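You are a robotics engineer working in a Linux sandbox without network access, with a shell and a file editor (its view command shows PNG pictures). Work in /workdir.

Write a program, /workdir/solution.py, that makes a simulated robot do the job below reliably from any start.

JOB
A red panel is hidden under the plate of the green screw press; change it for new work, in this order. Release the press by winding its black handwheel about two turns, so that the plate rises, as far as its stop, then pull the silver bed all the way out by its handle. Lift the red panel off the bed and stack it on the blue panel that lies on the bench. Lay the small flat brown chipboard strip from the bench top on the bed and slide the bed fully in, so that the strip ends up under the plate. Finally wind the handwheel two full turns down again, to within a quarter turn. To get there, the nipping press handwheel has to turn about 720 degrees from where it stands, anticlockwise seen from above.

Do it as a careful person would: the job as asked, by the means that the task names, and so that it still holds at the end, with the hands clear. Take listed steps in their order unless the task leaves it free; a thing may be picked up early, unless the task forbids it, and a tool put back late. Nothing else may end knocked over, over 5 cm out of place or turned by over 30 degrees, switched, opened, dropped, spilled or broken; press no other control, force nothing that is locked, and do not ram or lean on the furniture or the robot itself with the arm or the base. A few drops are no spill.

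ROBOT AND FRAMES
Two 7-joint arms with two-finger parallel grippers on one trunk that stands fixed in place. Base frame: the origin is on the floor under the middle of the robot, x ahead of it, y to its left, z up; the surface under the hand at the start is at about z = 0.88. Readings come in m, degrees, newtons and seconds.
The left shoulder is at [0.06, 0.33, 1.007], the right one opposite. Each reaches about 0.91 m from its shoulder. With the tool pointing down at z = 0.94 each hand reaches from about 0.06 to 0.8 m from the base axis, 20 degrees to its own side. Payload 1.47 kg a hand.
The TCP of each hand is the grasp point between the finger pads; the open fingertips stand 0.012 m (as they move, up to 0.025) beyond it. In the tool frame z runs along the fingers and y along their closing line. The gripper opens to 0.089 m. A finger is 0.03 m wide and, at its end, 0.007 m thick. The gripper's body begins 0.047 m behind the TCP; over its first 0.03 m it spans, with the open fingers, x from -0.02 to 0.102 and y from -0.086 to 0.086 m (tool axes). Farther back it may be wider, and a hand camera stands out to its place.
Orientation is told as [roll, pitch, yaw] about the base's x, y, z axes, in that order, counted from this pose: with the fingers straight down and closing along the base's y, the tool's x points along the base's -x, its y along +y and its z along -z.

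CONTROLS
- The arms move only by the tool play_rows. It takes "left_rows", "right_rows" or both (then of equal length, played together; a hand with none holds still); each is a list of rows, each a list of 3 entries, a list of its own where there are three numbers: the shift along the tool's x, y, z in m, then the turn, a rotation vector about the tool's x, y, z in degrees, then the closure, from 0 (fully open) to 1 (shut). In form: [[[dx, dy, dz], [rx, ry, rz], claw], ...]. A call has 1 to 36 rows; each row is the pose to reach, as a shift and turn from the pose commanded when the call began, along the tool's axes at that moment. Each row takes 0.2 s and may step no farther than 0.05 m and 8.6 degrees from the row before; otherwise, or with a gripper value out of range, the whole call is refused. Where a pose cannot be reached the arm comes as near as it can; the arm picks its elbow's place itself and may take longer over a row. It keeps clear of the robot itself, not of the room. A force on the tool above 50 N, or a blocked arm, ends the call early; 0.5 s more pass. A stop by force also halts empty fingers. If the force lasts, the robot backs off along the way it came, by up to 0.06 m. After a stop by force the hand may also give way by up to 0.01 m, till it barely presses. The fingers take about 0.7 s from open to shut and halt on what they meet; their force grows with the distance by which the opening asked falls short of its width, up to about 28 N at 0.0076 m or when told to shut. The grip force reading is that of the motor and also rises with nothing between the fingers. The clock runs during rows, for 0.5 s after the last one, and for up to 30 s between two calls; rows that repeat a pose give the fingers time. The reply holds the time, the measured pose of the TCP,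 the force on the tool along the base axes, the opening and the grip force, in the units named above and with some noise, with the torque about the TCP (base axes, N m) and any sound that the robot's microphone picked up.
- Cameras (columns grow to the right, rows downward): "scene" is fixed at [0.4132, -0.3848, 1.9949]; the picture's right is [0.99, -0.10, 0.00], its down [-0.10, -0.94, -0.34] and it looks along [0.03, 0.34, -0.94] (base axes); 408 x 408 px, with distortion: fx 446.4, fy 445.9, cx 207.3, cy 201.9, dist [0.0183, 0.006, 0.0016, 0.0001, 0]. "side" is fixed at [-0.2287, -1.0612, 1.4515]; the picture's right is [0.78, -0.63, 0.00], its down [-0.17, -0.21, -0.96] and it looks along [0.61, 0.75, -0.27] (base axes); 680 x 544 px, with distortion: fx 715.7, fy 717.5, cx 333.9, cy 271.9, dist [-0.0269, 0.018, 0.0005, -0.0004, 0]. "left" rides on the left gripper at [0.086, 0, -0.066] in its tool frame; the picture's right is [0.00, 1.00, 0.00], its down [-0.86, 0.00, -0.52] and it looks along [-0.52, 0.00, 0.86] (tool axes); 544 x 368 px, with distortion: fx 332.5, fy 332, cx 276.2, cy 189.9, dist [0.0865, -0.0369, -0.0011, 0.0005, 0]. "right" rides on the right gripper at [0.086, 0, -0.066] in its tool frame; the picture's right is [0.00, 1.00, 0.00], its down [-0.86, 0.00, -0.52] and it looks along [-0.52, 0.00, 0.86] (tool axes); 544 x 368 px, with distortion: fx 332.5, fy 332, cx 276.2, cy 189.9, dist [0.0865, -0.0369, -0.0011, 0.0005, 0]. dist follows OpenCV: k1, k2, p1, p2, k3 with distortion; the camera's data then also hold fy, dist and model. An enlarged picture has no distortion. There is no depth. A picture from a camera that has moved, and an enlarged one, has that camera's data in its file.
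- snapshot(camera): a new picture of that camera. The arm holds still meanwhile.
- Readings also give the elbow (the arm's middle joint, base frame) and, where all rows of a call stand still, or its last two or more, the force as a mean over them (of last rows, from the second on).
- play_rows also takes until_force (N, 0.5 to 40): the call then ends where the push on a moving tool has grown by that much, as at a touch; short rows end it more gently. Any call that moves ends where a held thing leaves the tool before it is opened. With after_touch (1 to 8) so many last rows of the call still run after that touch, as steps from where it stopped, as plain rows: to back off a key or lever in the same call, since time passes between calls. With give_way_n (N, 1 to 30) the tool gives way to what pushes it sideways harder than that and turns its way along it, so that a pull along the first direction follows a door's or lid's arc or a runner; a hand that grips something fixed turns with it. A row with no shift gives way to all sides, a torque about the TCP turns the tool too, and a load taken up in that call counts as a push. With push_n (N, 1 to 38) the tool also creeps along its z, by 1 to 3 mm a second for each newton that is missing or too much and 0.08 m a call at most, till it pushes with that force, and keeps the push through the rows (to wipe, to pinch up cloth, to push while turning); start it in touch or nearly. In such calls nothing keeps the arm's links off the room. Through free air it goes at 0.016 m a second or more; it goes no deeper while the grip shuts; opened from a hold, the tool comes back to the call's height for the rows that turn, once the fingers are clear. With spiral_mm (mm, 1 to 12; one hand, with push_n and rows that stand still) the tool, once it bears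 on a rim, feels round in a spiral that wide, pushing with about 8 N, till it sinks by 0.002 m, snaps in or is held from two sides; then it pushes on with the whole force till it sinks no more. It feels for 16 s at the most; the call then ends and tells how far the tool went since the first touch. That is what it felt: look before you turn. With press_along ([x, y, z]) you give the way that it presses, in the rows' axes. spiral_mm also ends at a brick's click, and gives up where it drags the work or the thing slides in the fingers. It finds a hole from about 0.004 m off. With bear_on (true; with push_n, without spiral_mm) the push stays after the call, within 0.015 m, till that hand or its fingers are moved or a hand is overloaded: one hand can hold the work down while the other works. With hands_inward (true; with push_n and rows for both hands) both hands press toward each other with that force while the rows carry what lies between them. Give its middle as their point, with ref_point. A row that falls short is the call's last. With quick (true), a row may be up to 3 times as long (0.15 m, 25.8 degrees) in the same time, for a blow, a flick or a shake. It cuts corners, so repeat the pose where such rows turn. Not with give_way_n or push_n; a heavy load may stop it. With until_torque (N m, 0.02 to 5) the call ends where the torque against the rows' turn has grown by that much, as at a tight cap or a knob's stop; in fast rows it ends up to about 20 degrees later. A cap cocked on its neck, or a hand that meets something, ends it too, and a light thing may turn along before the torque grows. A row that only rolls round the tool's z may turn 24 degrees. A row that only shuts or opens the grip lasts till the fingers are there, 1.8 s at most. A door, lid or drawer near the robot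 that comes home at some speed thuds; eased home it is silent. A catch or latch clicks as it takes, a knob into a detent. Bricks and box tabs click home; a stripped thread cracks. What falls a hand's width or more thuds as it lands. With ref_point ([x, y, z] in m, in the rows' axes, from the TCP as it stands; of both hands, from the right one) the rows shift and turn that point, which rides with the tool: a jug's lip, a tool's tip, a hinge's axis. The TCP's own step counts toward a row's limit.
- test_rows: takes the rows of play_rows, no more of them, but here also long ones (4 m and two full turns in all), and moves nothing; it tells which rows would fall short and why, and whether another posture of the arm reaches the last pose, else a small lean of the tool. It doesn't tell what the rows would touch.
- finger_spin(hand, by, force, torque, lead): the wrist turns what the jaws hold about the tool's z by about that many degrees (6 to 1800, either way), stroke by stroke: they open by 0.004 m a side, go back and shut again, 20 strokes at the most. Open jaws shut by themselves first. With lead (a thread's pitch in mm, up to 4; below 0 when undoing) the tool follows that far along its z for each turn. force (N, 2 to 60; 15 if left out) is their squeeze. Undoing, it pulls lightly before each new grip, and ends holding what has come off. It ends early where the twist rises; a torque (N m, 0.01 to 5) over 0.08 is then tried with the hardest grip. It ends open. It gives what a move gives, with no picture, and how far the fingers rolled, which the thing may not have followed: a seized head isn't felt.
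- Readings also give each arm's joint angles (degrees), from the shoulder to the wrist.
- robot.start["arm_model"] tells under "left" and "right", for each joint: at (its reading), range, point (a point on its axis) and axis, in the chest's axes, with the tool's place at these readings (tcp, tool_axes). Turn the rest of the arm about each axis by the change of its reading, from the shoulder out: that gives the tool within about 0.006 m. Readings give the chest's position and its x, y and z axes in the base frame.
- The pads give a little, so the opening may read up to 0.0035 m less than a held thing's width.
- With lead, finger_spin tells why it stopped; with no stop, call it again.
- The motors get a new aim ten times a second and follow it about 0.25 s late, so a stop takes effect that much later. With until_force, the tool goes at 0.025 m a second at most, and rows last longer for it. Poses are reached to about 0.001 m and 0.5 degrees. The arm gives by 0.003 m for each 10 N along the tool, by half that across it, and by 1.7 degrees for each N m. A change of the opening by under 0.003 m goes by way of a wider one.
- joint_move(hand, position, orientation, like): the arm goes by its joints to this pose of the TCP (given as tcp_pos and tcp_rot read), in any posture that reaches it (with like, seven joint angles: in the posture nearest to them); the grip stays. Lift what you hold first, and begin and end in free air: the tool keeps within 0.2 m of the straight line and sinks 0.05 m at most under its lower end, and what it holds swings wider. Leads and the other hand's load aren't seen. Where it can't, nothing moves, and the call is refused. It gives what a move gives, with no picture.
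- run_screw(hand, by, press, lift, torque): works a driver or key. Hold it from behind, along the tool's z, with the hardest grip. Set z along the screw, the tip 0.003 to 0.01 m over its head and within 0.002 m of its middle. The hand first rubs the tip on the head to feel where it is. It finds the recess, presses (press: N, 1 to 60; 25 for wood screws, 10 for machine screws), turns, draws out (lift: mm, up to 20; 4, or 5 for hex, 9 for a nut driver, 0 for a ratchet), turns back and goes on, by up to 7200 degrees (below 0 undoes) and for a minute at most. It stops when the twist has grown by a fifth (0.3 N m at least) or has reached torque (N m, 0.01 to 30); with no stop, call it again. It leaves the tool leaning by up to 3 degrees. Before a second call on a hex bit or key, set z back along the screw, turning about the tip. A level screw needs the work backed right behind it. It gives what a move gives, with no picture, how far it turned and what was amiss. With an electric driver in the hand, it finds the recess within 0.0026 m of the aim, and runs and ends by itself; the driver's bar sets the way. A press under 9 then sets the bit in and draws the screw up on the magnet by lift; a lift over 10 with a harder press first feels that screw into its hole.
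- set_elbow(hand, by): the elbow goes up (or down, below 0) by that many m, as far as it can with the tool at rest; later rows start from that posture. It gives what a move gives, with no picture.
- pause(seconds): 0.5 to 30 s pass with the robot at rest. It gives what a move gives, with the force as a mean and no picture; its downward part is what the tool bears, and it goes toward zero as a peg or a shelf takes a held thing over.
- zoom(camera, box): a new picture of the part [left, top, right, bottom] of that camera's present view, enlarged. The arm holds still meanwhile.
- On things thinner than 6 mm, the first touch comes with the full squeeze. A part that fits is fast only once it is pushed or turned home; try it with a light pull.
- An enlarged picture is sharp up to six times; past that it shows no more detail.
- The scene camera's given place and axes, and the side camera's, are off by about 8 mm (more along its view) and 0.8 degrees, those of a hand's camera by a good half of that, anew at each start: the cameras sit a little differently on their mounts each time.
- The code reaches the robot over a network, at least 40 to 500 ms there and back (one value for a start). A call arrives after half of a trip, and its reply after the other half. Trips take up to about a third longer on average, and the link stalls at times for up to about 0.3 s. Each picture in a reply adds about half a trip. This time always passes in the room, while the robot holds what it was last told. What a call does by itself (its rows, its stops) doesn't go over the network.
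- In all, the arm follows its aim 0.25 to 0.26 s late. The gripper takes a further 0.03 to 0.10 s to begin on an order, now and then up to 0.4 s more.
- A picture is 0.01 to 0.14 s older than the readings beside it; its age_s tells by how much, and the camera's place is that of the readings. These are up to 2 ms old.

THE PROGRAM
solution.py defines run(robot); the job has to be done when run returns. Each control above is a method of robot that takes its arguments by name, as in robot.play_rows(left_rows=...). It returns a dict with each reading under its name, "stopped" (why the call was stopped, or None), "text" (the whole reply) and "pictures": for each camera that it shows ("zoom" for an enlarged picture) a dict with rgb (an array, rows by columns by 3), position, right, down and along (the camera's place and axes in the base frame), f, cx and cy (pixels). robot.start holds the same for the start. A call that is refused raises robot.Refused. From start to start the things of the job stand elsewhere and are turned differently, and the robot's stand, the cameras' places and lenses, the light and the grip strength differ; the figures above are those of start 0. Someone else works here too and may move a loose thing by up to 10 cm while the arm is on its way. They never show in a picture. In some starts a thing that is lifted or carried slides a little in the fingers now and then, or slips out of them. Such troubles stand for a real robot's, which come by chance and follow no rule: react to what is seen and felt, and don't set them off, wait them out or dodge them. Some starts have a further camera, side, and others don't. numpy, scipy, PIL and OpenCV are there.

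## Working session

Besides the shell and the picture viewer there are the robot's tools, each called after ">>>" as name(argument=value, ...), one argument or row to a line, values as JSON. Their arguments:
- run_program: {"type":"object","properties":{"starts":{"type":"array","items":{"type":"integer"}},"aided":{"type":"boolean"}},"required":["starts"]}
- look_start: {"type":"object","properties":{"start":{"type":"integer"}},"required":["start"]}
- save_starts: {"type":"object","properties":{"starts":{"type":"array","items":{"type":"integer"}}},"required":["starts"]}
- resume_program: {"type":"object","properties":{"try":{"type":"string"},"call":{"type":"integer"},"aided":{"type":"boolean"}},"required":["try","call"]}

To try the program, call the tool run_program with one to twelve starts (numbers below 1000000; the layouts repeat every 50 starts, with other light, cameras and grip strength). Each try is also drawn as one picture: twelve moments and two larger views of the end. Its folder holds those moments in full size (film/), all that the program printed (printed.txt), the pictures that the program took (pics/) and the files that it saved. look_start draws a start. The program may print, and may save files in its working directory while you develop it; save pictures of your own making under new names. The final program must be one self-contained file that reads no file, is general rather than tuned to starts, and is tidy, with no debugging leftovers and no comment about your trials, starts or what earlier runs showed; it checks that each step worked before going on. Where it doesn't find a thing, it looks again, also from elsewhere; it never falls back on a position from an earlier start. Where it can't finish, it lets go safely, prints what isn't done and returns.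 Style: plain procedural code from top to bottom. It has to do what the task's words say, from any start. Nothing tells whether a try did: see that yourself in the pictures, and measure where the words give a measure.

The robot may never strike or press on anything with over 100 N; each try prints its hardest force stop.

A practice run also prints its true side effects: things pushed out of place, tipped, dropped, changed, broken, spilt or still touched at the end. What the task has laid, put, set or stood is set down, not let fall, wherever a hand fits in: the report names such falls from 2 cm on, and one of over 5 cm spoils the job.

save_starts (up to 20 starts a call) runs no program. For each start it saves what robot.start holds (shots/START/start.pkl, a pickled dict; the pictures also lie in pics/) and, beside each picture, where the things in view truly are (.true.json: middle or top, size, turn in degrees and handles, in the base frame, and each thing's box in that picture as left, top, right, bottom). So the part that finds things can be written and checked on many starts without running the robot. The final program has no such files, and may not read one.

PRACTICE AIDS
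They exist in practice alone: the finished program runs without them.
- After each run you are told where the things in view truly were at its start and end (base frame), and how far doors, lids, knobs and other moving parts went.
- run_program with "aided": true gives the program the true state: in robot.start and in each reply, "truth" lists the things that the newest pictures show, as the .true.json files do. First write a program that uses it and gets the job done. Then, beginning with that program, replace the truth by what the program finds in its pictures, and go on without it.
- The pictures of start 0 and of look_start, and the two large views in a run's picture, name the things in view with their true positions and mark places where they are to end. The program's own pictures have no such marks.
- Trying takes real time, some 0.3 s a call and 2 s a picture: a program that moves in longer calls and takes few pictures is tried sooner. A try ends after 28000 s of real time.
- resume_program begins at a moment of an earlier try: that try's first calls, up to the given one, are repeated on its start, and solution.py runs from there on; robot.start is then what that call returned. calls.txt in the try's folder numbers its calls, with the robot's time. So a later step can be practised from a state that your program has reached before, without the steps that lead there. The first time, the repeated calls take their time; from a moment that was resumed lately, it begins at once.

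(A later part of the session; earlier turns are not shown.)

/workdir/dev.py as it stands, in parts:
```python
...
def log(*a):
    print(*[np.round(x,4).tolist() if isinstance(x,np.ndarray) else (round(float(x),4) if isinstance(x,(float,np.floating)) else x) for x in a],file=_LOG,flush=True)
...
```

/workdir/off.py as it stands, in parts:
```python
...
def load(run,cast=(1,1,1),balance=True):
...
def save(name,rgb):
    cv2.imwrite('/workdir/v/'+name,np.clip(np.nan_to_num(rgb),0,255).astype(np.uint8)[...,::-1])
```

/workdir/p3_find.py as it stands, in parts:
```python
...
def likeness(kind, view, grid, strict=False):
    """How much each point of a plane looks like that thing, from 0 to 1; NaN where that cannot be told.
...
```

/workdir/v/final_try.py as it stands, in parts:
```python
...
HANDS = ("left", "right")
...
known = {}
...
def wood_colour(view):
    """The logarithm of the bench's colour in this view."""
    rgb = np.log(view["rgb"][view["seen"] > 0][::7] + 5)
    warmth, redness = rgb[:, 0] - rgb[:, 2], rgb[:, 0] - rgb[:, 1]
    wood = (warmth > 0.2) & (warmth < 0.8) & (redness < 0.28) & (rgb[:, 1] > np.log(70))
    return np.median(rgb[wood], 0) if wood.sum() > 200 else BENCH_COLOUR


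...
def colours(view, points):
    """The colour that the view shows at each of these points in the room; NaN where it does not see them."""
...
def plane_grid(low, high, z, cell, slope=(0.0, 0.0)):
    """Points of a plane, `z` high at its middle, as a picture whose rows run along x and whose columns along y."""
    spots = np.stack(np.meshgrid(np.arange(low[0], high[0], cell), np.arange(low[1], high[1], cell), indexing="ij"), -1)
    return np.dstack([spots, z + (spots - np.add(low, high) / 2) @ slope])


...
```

View /workdir/runs/027_start116/film.png

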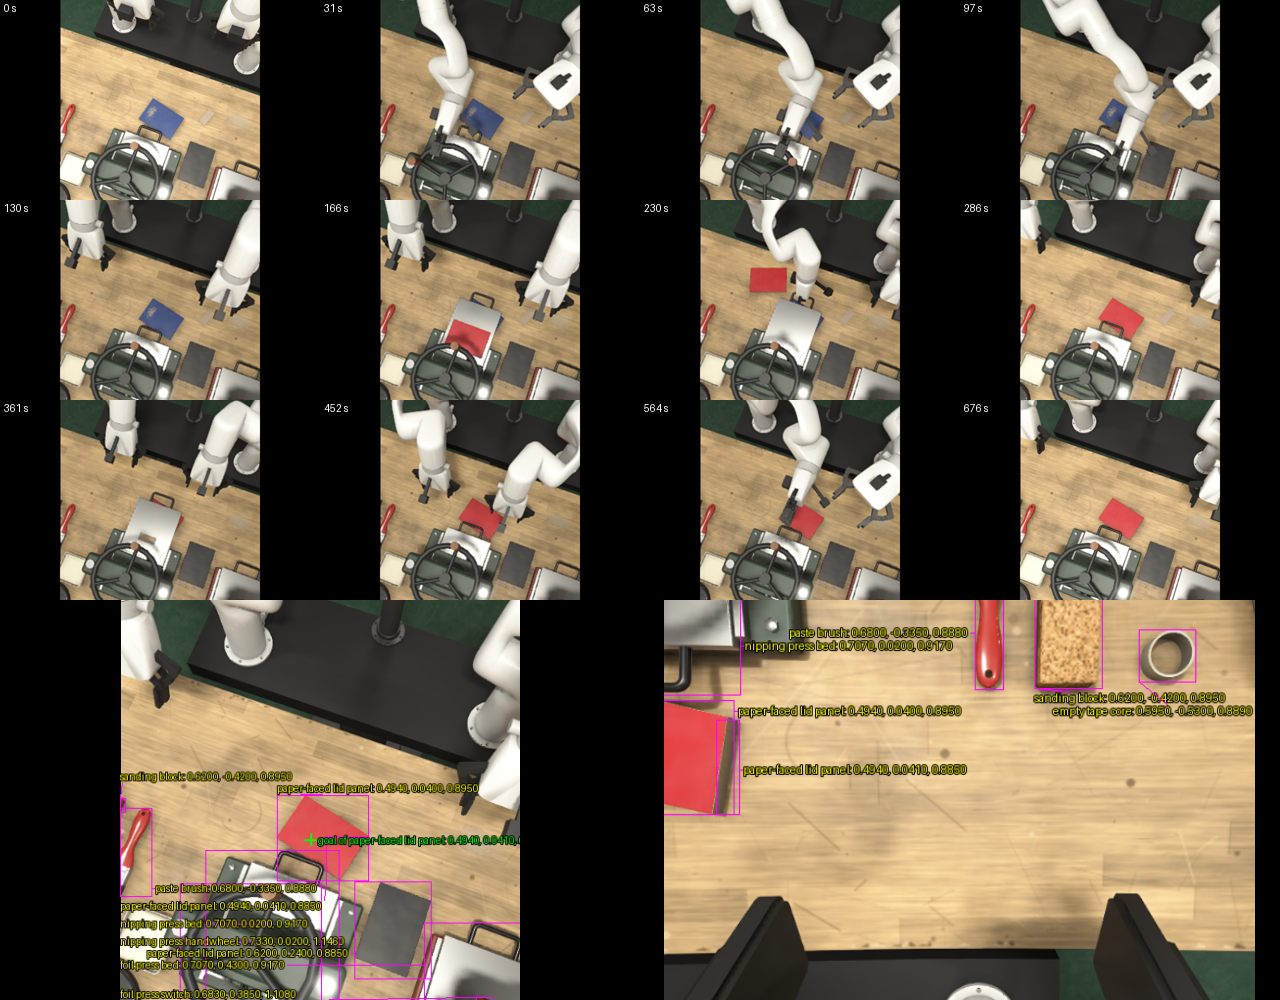

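```bash
cd /workdir && cat > t22.py <<'EOF'
from off import *
d,V=load('027_start116'); b=known['balance']; known.update(d['known']); known['balance']=b; known['pulled']=.15
print(b,d['known']['balance'])
L=[v for v in V if 'lay_strip>seek' in v['who']][2:10]
ims=[]
for v in L:
    g=plane_grid((0.53,-0.055),(0.66,0.095),0.926,0.001)
    a=colours(v,g); l=likeness('strip',v,g)
    r,gg,bb=np.moveaxis(np.log(a+5)-wood_colour(v),-1,0); gr=bb-(r+gg)/2
    ims.append(np.vstack([a[::-1,::-1],np.dstack([l[::-1,::-1]*255]*3)]))
    print(v['n'],v['camera'],np.exp(wood_colour(v)).round(),'strip',np.nanmedian(a[57:73,50:100].reshape(-1,3),0).round(),np.nanmedian(gr[57:73,50:100]).round(3),'bed',np.nanmedian(a[35:45,50:100].reshape(-1,3),0).round(),np.nanmedian(gr[35:45,50:100]).round(3),np.nanmedian(a[85:95,50:100].reshape(-1,3),0).round(),np.nanmedian(gr[85:95,50:100]).round(3))
save('s77.png',np.hstack(ims))
EOF
python3 t22.py 2>&1 | grep -v -i warn
```

```text
  return fnb._ureduce(a, func=_nanmedian, keepdims=keepdims,
  print(v['n'],v['camera'],np.exp(wood_colour(v)).round(),'strip',np.nanmedian(a[57:73,50:100].reshape(-1,3),0).round(),np.nanmedian(gr[57:73,50:100]).round(3),'bed',np.nanmedian(a[35:45,50:100].reshape(-1,3),0).round(),np.nanmedian(gr[35:45,50:100]).round(3),np.nanmedian(a[85:95,50:100].reshape(-1,3),0).round(),np.nanmedian(gr[85:95,50:100]).round(3))
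{'left': array([1.    , 1.0747, 1.1814]), 'right': array([1.0418, 1.    , 1.0741])} {'left': array([1.    , 1.0747, 1.1814]), 'right': array([1.0418, 1.    , 1.0741])}
175 left [186. 161. 123.] strip [146. 133. 118.] 0.182 bed [255. 255. 255.] 0.34 [174. 178. 180.] 0.361
176 right [260. 236. 187.] strip [218. 181. 160.] 0.076 bed [255. 232. 232.] 0.241 [241. 220. 220.] 0.239
179 left [203. 178. 137.] strip [nan nan nan] nan bed [nan nan nan] nan [nan nan nan] nan
180 right [260. 231. 182.] strip [nan nan nan] nan bed [nan nan nan] nan [nan nan nan] nan
183 left [234. 205. 161.] strip [nan nan nan] nan bed [nan nan nan] nan [nan nan nan] nan
184 right [260. 226. 177.] strip [nan nan nan] nan bed [nan nan nan] nan [nan nan nan] nan
187 left [183. 160. 122.] strip [160. 146. 130.] 0.183 bed [255. 255. 255.] 0.338 [nan nan nan] nan
188 right [260. 228. 179.] strip [214. 178. 158.] 0.103 bed [235. 213. 214.] 0.263 [nan nan nan] nan
```

View /workdir/v/s77.png

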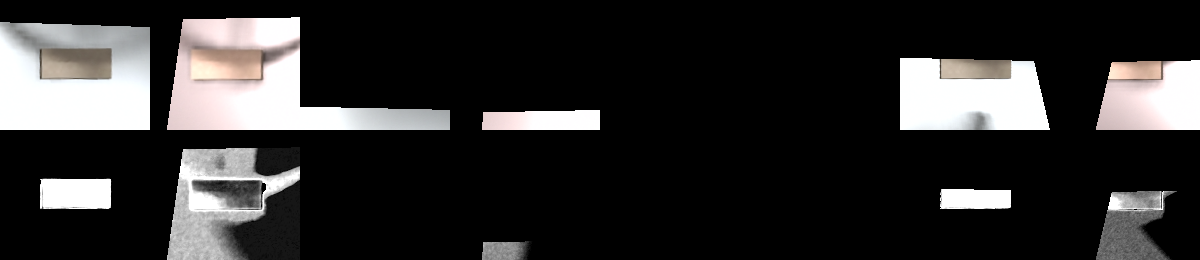

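```bash
cd /workdir && cat > t27.py <<'EOF'
from off import *
rows=[]
for f in sorted(glob.glob('/workdir/runs/0[12][0-9]_*/log.pkl')):
    run=f.split('/')[-2]
    if run<'017' or run[:3] in('022','023','026'): continue
    d=pickle.load(open(f,'rb'))
    for h in HANDS:
        S=[]
        for n,who,c,pics,r in d['pics']:
            if c==h and 'seek' in who:
                rgb=cv2.imdecode(list(pics.values())[0]['rgb'],1)[::3,::3].reshape(-1,3).astype(float); L=np.log(rgb+5)
                w=(L[:,0]-L[:,2]>.2)&(L[:,0]-L[:,2]<.8)&(L[:,0]-L[:,1]<.28)&(rgb[:,1]>70)
                S.append((np.mean(rgb[w,0]>=251),np.mean(rgb[w,1]>=251),*np.median(rgb[w],0)))
        if S: S=np.array(S); rows.append((S[:,0].max(),run,h,S[S[:,0].argmax()].round(2).tolist(),np.median(S[:,0]).round(2)))
rows.sort(reverse=True)
print(len(rows))
for r in rows[:12]: print(r[1:])
print(np.percentile([r[3][3] for r in rows],[0,10,50,90,100]))
EOF
python3 t27.py
```

```text
160
('027_start116', 'right', [0.85, 0.35, 255.0, 242.0, 176.0], np.float64(0.77))
('024_start65', 'right', [0.7, 0.07, 254.0, 227.0, 177.0], np.float64(0.27))
('025_start100', 'right', [0.68, 0.08, 254.0, 227.0, 176.0], np.float64(0.21))
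('027_start113', 'right', [0.68, 0.06, 254.0, 228.0, 183.0], np.float64(0.25))
('025_start110', 'left', [0.64, 0.07, 254.0, 224.0, 176.0], np.float64(0.02))
('024_start69', 'right', [0.63, 0.0, 254.0, 211.0, 159.0], np.float64(0.29))
('025_start110', 'right', [0.62, 0.11, 253.0, 233.0, 182.0], np.float64(0.01))
('019_start23', 'left', [0.55, 0.08, 253.0, 226.0, 178.0], np.float64(0.07))
('018_start9', 'left', [0.54, 0.09, 252.0, 222.0, 172.0], np.float64(0.01))
('019_start13', 'left', [0.52, 0.05, 251.0, 214.0, 159.0], np.float64(0.05))
('024_start67', 'right', [0.49, 0.06, 250.0, 223.0, 176.0], np.float64(0.03))
('018_start9', 'right', [0.43, 0.0, 247.0, 213.0, 164.0], np.float64(0.0))
[129.  150.9 180.  206.1 242. ]
```

```bash
cd /workdir; wc -l p[0-9]_*.py; cat p2_camera.py
```

```text
  228 p1_motion.py
  143 p2_camera.py
  247 p3_find.py
  232 p4_press.py
   97 p5_room.py
  230 p6_panel.py
  201 p7_strip.py
   76 p8_run.py
 1454 total

# ---------------------------------------------------------------- cameras

def as_view(hand, picture):
    """A hand camera's picture, white-balanced, with the part that the hand's own fingers cover marked as unseen."""
    view = dict(picture, camera=hand, rgb=np.minimum(picture["rgb"] * known["balance"][hand], 255).astype(np.float32))
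    view["axes"] = np.column_stack([picture["right"], picture["down"], picture["along"]])
    view["seen"] = np.ones(view["rgb"].shape[:2], np.uint8)
    position, axes = measured(hand)
    half = opening(hand) / 2
    for side in (-1, 1):
        corners = [[x, side * (half + y), z] for x in (-0.018, 0.018)
                   for y, z in ((-0.003, 0.029 - 0.25 * half), (0.013, 0.029 - 0.25 * half),
                                (-0.003, -0.04), (0.03, -0.04))]
        finger = project(view, position + np.array(corners) @ axes.T, np.zeros(6))
        cv2.fillConvexPoly(view["seen"], cv2.convexHull(np.clip(finger, -2000, 2000).astype(np.int32)), 0)
    return view


def look(hand):
    return as_view(hand, known["robot"].snapshot(camera=hand)["pictures"][hand])


def wood_colour(view):
    """The logarithm of the bench's colour in this view."""
    rgb = np.log(view["rgb"][view["seen"] > 0][::7] + 5)
    warmth, redness = rgb[:, 0] - rgb[:, 2], rgb[:, 0] - rgb[:, 1]
    wood = (warmth > 0.2) & (warmth < 0.8) & (redness < 0.28) & (rgb[:, 1] > np.log(70))
    return np.median(rgb[wood], 0) if wood.sum() > 200 else BENCH_COLOUR


def balance_white(view):
    """Take the colour cast out of this camera's further pictures, judging by a view of the bench."""
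    gains = known["balance"][view["camera"]] * np.exp(BENCH_COLOUR - wood_colour(view))
    known["balance"][view["camera"]] = gains / gains.min()


def camera_place(view, error=None):
    """The camera's position and axes, corrected by the error of its mount."""
    if error is None:
        error = known["mount"][view["camera"]]
    return view["position"] + view["axes"] @ error[:3], view["axes"] @ cv2.Rodrigues(error[3:])[0]


def project(view, points, error=None):
    position, axes = camera_place(view, error)
    local = (points - position) @ axes
    depth = np.maximum(local[..., 2], 1e-3)
    x, y = np.clip(local[..., 0] / depth, -1.25, 1.25), np.clip(local[..., 1] / depth, -1.0, 1.0)
    k1, k2, p1, p2, k3 = view.get("dist", np.zeros(5))
    r2 = x * x + y * y
    radial = 1 + r2 * (k1 + r2 * (k2 + r2 * k3))
    u = x * radial + 2 * p1 * x * y + p2 * (r2 + 2 * x * x)
    v = y * radial + 2 * p2 * x * y + p1 * (r2 + 2 * y * y)
    return np.stack([view["cx"] + view["f"] * u, view["cy"] + view.get("fy", view["f"]) * v], -1)


def colours(view, points):
    """The colour that the view shows at each of these points in the room; NaN where it does not see them."""
    pixels = project(view, points).reshape(-1, 2).astype(np.float32)
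    count = len(pixels)
    pixels = np.resize(pixels, (count // 1024 + 1, 1024, 2))
    rgb = cv2.remap(view["rgb"], pixels, None, cv2.INTER_LINEAR, borderMode=cv2.BORDER_REPLICATE).reshape(-1, 3)
    seen = cv2.remap(view["seen"], pixels, None, cv2.INTER_NEAREST).ravel()
    rgb[seen == 0] = np.nan
    return rgb[:count].reshape(points.shape)


def plane_grid(low, high, z, cell, slope=(0.0, 0.0)):
    """Points of a plane, `z` high at its middle, as a picture whose rows run along x and whose columns along y."""
    spots = np.stack(np.meshgrid(np.arange(low[0], high[0], cell), np.arange(low[1], high[1], cell), indexing="ij"), -1)
    return np.dstack([spots, z + (spots - np.add(low, high) / 2) @ slope])


def texture(rgb):
    """Fine grain of a top view as an 8-bit picture, and where it shows bare wood."""
    seen = np.isfinite(rgb[..., 0])
    rgb = np.nan_to_num(rgb) + 1
    wood = seen & (rgb[..., 0] > 1.2 * rgb[..., 2]) & (rgb[..., 0] < 1.45 * rgb[..., 1]) & (rgb[..., 1] > 50)
    wood = cv2.morphologyEx(wood.astype(np.uint8), cv2.MORPH_CLOSE, np.ones((3, 3)))
    grey, weight = np.log(rgb.sum(-1)), wood.astype(np.float32)
    smooth = cv2.GaussianBlur(grey * weight, (0, 0), 6) / (cv2.GaussianBlur(weight, (0, 0), 6) + 1e-6)
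    grain = cv2.GaussianBlur((grey - smooth) * weight, (0, 0), 1.0)
    return np.clip(128 + 900 * grain, 0, 255).astype(np.uint8), cv2.erode(wood, np.ones((15, 15)))


def shared_marks(first, second, grid, reach):
    """Marks in the wood that two top views both show: where each of them puts them."""
    (image_a, wood_a), (image_b, wood_b) = first, second
    marks = cv2.goodFeaturesToTrack(image_a, 80, 0.02, 14, mask=wood_a & wood_b, blockSize=9)
    pairs = []
    for column, row in ([] if marks is None else marks[:, 0].astype(int)):
        border = 12 + reach
        if min(row, column, image_a.shape[0] - 1 - row, image_a.shape[1] - 1 - column) < border:
            continue
        patch = image_a[row - 12:row + 13, column - 12:column + 13]
        around = image_b[row - border:row + border + 1, column - border:column + border + 1]
        match = cv2.matchTemplate(around, patch, cv2.TM_CCOEFF_NORMED)
        i, j = np.unravel_index(match.argmax(), match.shape)
        if match[i, j] < 0.7 or min(i, j) == 0 or max(i, j) == 2 * reach:
            continue
        fine = [0.5 * (a - c) / (a - 2 * b + c - 1e-9) for a, b, c in (match[i - 1:i + 2, j], match[i, j - 1:j + 2])]
        slip = (np.array([i, j]) - reach + fine) * (grid[1, 0, 0] - grid[0, 0, 0])
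        pairs.append((grid[row, column], grid[row, column] + np.r_[slip, 0]))
    return np.array(pairs).reshape(-1, 2, 3)


def calibrate(views):
    """Find the errors of the hand cameras' mounts and the bench's height, so that all views of the wood agree."""
    guess = np.r_[known["mount"]["left"], known["mount"]["right"], known["bench"]]
    spread = np.r_[np.tile([0.005] * 3 + [0.009] * 3, 2), 0.005]
    usual = np.r_[np.zeros(12), BENCH_HEIGHT]
    agreeing = 0
    for reach in (20, 5):
        grid = plane_grid((0.2, -0.62), (0.8, 0.62), known["bench"], 0.0015)
        tops = [texture(colours(view, grid)) for view in views]
        links = []
        for a in range(len(views)):
            for b in range(a):
                marks = shared_marks(tops[a], tops[b], grid, reach)
                if len(marks) >= 4:
                    places = camera_place(views[a]), camera_place(views[b])
                    links.append([(views[index], (marks[:, end] - places[end][0]) @ places[end][1])
                                  for end, index in enumerate((a, b))])

        def misses(values):
            mounts = {"left": values[:6], "right": values[6:12]}
            result = [0.0005 * (values - usual) / spread]
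            for link in links:
                spots = []
                for view, rays in link:
                    position, axes = camera_place(view, mounts[view["camera"]])
                    rays = rays @ axes.T
                    spots.append(position[:2] + rays[:, :2] * (values[12] - position[2]) / rays[:, 2:])
                result.append((spots[0] - spots[1]).ravel())
            return np.concatenate(result)

        for scale in (0.004, 0.0006):
            guess = least_squares(misses, guess, loss="cauchy", f_scale=scale, x_scale=spread).x
        known["mount"], known["bench"] = {"left": guess[:6], "right": guess[6:12]}, guess[12]
        agreeing = np.sum(np.abs(misses(guess)[13:]).reshape(-1, 2).max(1) < 0.001)
    return agreeing
```

```bash
cd /workdir; cat p3_find.py
```

```text
# ---------------------------------------------------------------- finding things

SEEN_FAINTLY, SEEN_PLAINLY, SEEN_BEYOND_DOUBT = 0.4, 0.55, 0.8


def ramp(value, zero, one):
    return np.clip((value - zero) / (one - zero), 0, 1)


def mean_of_seen(values, axis=0, otherwise=np.nan):
    values = np.asarray(values)
    count = np.isfinite(values).sum(axis)
    return np.where(count > 0, np.nansum(values, axis) / np.maximum(count, 1), otherwise)


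def on_press(along, across, height, press=None):
    """Points given in the press's own axes, in the base frame."""
    x, y, yaw = known["press"] if press is None else press
    along, across, height = (np.asarray(value, float)[..., None] for value in (along, across, height))
    return np.array([x, y, known["bench"]]) + along * heading(yaw) + across * heading(yaw + 90) + height * UP


def press_axes(points):
    """The inverse of on_press: along, across and height of points of the base frame."""
    return np.moveaxis((points - on_press(0, 0, 0)) @ about(UP, known["press"][2]), -1, 0)


def over_bed(points, margin=0.0):
    along, across, _ = press_axes(points)
    return (along > BED_FRONT - known["pulled"] - margin) & (np.abs(across) < BED_HALF_WIDTH + margin)


def black_tube(views, middles, directions, radius, margin):
    """How well a black tube runs through these points: black inside its silhouette, something else outside."""
    scores = []
    for view in views:
        sideways = np.cross(directions, middles - view["position"])
        sideways /= np.linalg.norm(sideways, axis=-1, keepdims=True)
        edges = []
        for sign in (-1, 1):
            inner = np.log(colours(view, middles + sign * (radius - margin) * sideways) + 15)
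            outer = np.log(colours(view, middles + sign * (radius + margin) * sideways) + 15)
            tint = np.abs(inner[..., 0] - inner[..., 1]) + np.maximum(inner[..., 1] - inner[..., 2], 0)
            black = ramp(inner[..., 1], np.log(165), np.log(115)) * ramp(tint, 0.2, 0.08)
            step = outer - inner
            edges.append(black * np.tanh(np.maximum(step.mean(-1), 0) + 2 * np.ptp(step, axis=-1)))
        scores.append(np.sqrt(edges[0] * edges[1]))
    return np.nansum(scores, (0, -1)) / np.maximum(np.isfinite(scores).sum((0, -1)), middles.shape[-2])


def wheel_score(views, centres, margin=0.003):
    outward = np.array([heading(angle) for angle in range(0, 360, 10)])
    return black_tube(views, centres[..., None, :] + WHEEL_RADIUS * outward, np.cross(UP, outward), 0.0085, margin)


def handle_score(views, press, pulled):
    along = np.r_[np.full(9, HANDLE_BAR), np.tile(HANDLE_BAR + np.array([0.012, 0.018, 0.024]), 2)]
    across = np.r_[np.linspace(-0.033, 0.033, 9), np.repeat([-HANDLE_HALF_WIDTH, HANDLE_HALF_WIDTH], 3)]
    directions = np.array([heading(press[2] + 90)] * 9 + [heading(press[2])] * 6)
    return black_tube(views, on_press(along - pulled, across, BED_HEIGHT, press), directions, 0.005, 0.003)


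def polish(score, guess, steps):
    """The top of `score` near `guess`."""
    simplex = np.vstack([guess, guess + np.diag(steps)])
    best = minimize(lambda values: -score(values), guess, method="Nelder-Mead",
                    options=dict(initial_simplex=simplex, xatol=1e-4, fatol=1e-4, maxfev=250))
    return best.x, -best.fun


def find_press(views):
    """The place of the press's screw and its turn (x, y, yaw), from its handwheel and the bed's handle."""
    centres = plane_grid((0.55, -0.4), (0.95, 0.4), known["bench"] + WHEEL_HEIGHT, 0.007).reshape(-1, 3)
    centre = centres[wheel_score(views, centres, 0.005).argmax()]
    place, _ = polish(lambda xy: wheel_score(views, np.r_[xy, centre[2]]), centre[:2], [0.004, 0.004])
    yaw = max(np.arange(-40, 40, 0.5), key=lambda trial: handle_score(views, (*place, trial), 0.0))

    def scores(values):
        return wheel_score(views, np.r_[values[:2], centre[2]]), handle_score(views, values * [1, 1, 200], 0.0)

    values, _ = polish(lambda trial: sum(scores(trial)), np.r_[place, yaw / 200], [0.002] * 3)
    return values * [1, 1, 200] if min(scores(values)) > 0.25 else None


def find_bed(views):
    """How far the bed is pulled out."""
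    places = np.arange(-0.01, BED_TRAVEL + 0.01, 0.001)
    scores = [handle_score(views, known["press"], pulled) for pulled in places]
    return places[np.argmax(scores)] if max(scores) > 0.3 else None


def find_peg(view):
    """The angle of the wheel's wooden peg, anticlockwise from the press's front."""
    angles = np.arange(-180.0, 180.0)
    turns = np.radians(angles)[:, None]
    line = on_press(-WHEEL_RADIUS * np.cos(turns), -WHEEL_RADIUS * np.sin(turns),
                    WHEEL_HEIGHT + np.linspace(0.02, 0.085, 12))
    sideways = np.cross(line - view["position"], UP)
    sideways /= np.linalg.norm(sideways, axis=-1, keepdims=True)

    def brown(offset):
        red, green, blue = np.moveaxis(np.log(colours(view, line + offset * sideways) + 5), -1, 0)
        yellowness = (green - blue) / (np.abs(red - green) + 0.05)
        return np.nan_to_num(ramp(red - green, 0.24, 0.36) * ramp(yellowness, 0.3, 0.5))

    scores = (brown(-0.007) + brown(0) + brown(0.007) - brown(-0.015) - brown(0.015)).mean(1) / 3
    scores = np.convolve(np.r_[scores[-3:], scores, scores[:3]], np.ones(7) / 7, "valid")
    return angles[scores.argmax()] if scores.max() > 0.4 else None


def likeness(kind, view, grid, strict=False):
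    """How much each point of a plane looks like that thing, from 0 to 1; NaN where that cannot be told.

    Chipboard is greyer than the bench's wood; `strict` tells it also from wood that is worn grey.
    """
    rgb = np.log(colours(view, grid) + 5)
    under_bed = known["bench"] + BED_HEIGHT - grid[..., 2:]
    if under_bed.max() > 0 and kind != "wood":
        sight = view["position"] - grid
        rgb[over_bed(grid + sight * under_bed / sight[..., 2:], 0.005)] = np.nan
    red, green, blue = np.moveaxis(rgb, -1, 0)
    reddish = ramp(red - green, 0.28, 0.5) * ramp((green - blue) / (np.abs(red - green) + 0.05), 0.55, 0.35)
    if kind == "red":
        return reddish
    if kind == "blue":
        return np.where(reddish > 0.3, np.nan, ramp(blue - red, 0.06, 0.26))
    red, green, blue = np.moveaxis(rgb - wood_colour(view), -1, 0)
    greyness = blue - (red + green) / 2
    if kind == "wood":
        return ramp(np.abs(greyness), 0.25, 0.19) * ramp(np.abs(red - green), 0.16, 0.1) * ramp(green, -1.0, -0.8)
    grey_enough = ramp(greyness, 0.12, 0.18) if strict else ramp(greyness, 0.04, 0.145)
    alike = grey_enough * ramp(greyness, 0.29, 0.22) * ramp(red - green, -0.16, -0.11)
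    return np.where(np.maximum(red, blue) < -0.75, np.nan, alike)


def outline(size, spacing):
    """Points round a rectangle about the origin, and the outward direction at each."""
    points, outward = [], []
    for axis in (0, 1):
        count = int(size[1 - axis] / spacing)
        for sign in (-1, 1):
            for along in (np.arange(count) + 0.5) / count - 0.5:
                points.append(np.roll([sign * size[axis] / 2, along * size[1 - axis]], axis))
                outward.append(np.roll([sign, 0.0], axis))
    return np.array(points), np.array(outward)


def fit_flat(kind, size, views, middle, yaw, slope, strict=False):
    """Fit the thing's outline near a guess: its middle, its yaw, how clear its edges are and the share of them seen."""
    reach = np.hypot(*size[:2]) / 2 + 0.025
    grid = plane_grid(middle[:2] - reach, middle[:2] + reach, middle[2], 0.001, slope)
    alike = mean_of_seen([likeness(kind, view, grid, strict) for view in views])
    points, outward = outline(size, 0.004)

    def edges(values, depths):
        """The step in likeness across the outline; `values` are x, y, yaw / 1000 and the blur that widens it."""
        turn = about(UP, values[2] * 1000)[:2, :2]
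        samples = []
        for depth in np.r_[-depths, depths] + values[3]:
            cells = (values[:2] + (points + depth * outward) @ turn.T - grid[0, 0, :2]) * 1000
            samples.append(map_coordinates(alike, cells.T, order=1, cval=np.nan))
        return np.mean(samples[:len(depths)], 0) - np.mean(samples[len(depths):], 0)

    values = np.r_[middle[:2], yaw / 1000, 0.0]
    for depths in (np.array([0.002, 0.005, 0.008]), np.array([0.001, 0.002, 0.003])):
        values, _ = polish(lambda trial: np.nan_to_num(edges(trial, depths)).mean() - (trial[3] / (0.1 * size[1])) ** 2,
                           values, [0.002, 0.002, 0.003, -0.001])
    contrast = edges(values, np.array([0.003, 0.004]))
    sides = [contrast[outward @ way > 0.5] for way in ([1, 0], [-1, 0], [0, 1], [0, -1])]
    weakest = min([np.nanmean(side) for side in sides if np.isfinite(side).mean() > 0.3], default=0)
    return dict(middle=np.r_[values[:2], middle[2]], yaw=wrap(values[2] * 1000, 180), size=size, slope=slope,
                clear=np.sqrt(max(weakest, 0) * max(mean_of_seen(contrast, otherwise=0), 0)),
                share=np.isfinite(contrast).mean())


def find_flat(kind, views, floor, near=None, within=0.16, slope=(0.0, 0.0)):
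    """A flat oblong thing that lies at the height `floor`; its `middle` is that of its top face."""
    size, cell = (STRIP, 0.002) if kind == "strip" else (PANEL, 0.004)
    low, high = ((0.12, -0.7), (0.78, 0.7)) if near is None else (near[:2] - within - 0.1, near[:2] + within + 0.1)
    grid = plane_grid(low, high, floor + size[2], cell, slope)
    alike = mean_of_seen([likeness(kind, view, grid) for view in views]).astype(np.float32)
    inside_map, outside_map = np.nan_to_num(alike, nan=0.3), np.nan_to_num(alike, nan=0.15)
    reach = int(np.hypot(*size[:2]) / 2 / cell) + 5
    offsets = np.stack(np.mgrid[-reach:reach + 1, -reach:reach + 1], -1) * cell
    yaws, scores = np.arange(0, 180, 7.5), []
    for yaw in yaws:
        beyond = (np.abs(offsets @ about(UP, yaw)[:2, :2]) - np.array(size[:2]) / 2).max(-1)
        inner, outer = beyond < -0.5 * cell, (beyond > 0.5 * cell) & (beyond < 4 * cell)
        scores.append(cv2.filter2D(inside_map, -1, np.float32(inner / inner.sum()))
                      - cv2.filter2D(outside_map, -1, np.float32(outer / outer.sum())))
    best, best_yaw = np.max(scores, 0), yaws[np.argmax(scores, 0)]
    if near is not None:
        best[np.linalg.norm(grid[..., :2] - near[:2], axis=-1) > within] = 0
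    fits = []
    for _ in range(6):
        index = np.unravel_index(best.argmax(), best.shape)
        if best[index] < 0.2 or any(certainty(fit) > SEEN_BEYOND_DOUBT for fit in fits):
            break
        fits.append(fit_flat(kind, size, views, grid[index], best_yaw[index], slope))
        if kind == "strip" and certainty(fits[-1]) < SEEN_BEYOND_DOUBT:
            fits.append(fit_flat(kind, size, views, fits[-1]["middle"], fits[-1]["yaw"], slope, strict=True))
        best[np.linalg.norm(grid - grid[index], axis=-1) < size[0] / 2] = 0
    return best_fit([fit for fit in fits if certainty(fit) > SEEN_FAINTLY and fit["share"] > 0.4])


def certainty(fit):
    return fit["clear"] * np.sqrt(fit["share"])


def best_fit(fits):
    return max(filter(None, fits), key=certainty, default=None)


def find_lying(kind, views):
    """One of the loose things of the job, be it on the bench, on a panel or on the bed."""
    thing = find_flat(kind, views, known["bench"])
    beneath = {"blue": [], "red": ["blue"], "strip": ["blue", "red"]}[kind]
    tops = [panel["middle"][2] for panel in map(known.get, beneath)
            if thing and panel and not on_bed(panel) and beyond(thing["middle"], panel) < 0]
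    if tops:
        thing = find_flat(kind, views, max(tops), thing["middle"], 0.03)
    laid = find_flat(kind, views, known["bench"] + BED_HEIGHT, on_press(-known["pulled"], 0, 0))
    return best_fit([thing, laid if laid and over_bed(laid["middle"]) else None])


def floor_of(thing):
    return thing["middle"][2] - thing["size"][2]


def on_bed(thing):
    return floor_of(thing) > known["bench"] + BED_HEIGHT / 2


def find_again(kind, views, thing):
    """The thing once more, from close by; None where it is no longer about where it was."""
    return find_flat(kind, views, floor_of(thing), thing["middle"], 0.015, thing["slope"])


def bare_room(views):
    """A function that tells how far points on the bench are from anything that is not bare wood."""
    cell = 0.005
    grid = plane_grid((0.1, -0.75), (0.8, 0.75), known["bench"], cell)
    covered = np.uint8(np.nan_to_num([likeness("wood", view, grid) for view in views]).max(0) < 0.5)
    room = cell * cv2.distanceTransform(1 - cv2.morphologyEx(covered, cv2.MORPH_OPEN, np.ones((4, 4))), cv2.DIST_L2, 3)
    return lambda points: map_coordinates(room, ((np.atleast_2d(points) - grid[0, 0]) / cell).T[:2], order=1)
```

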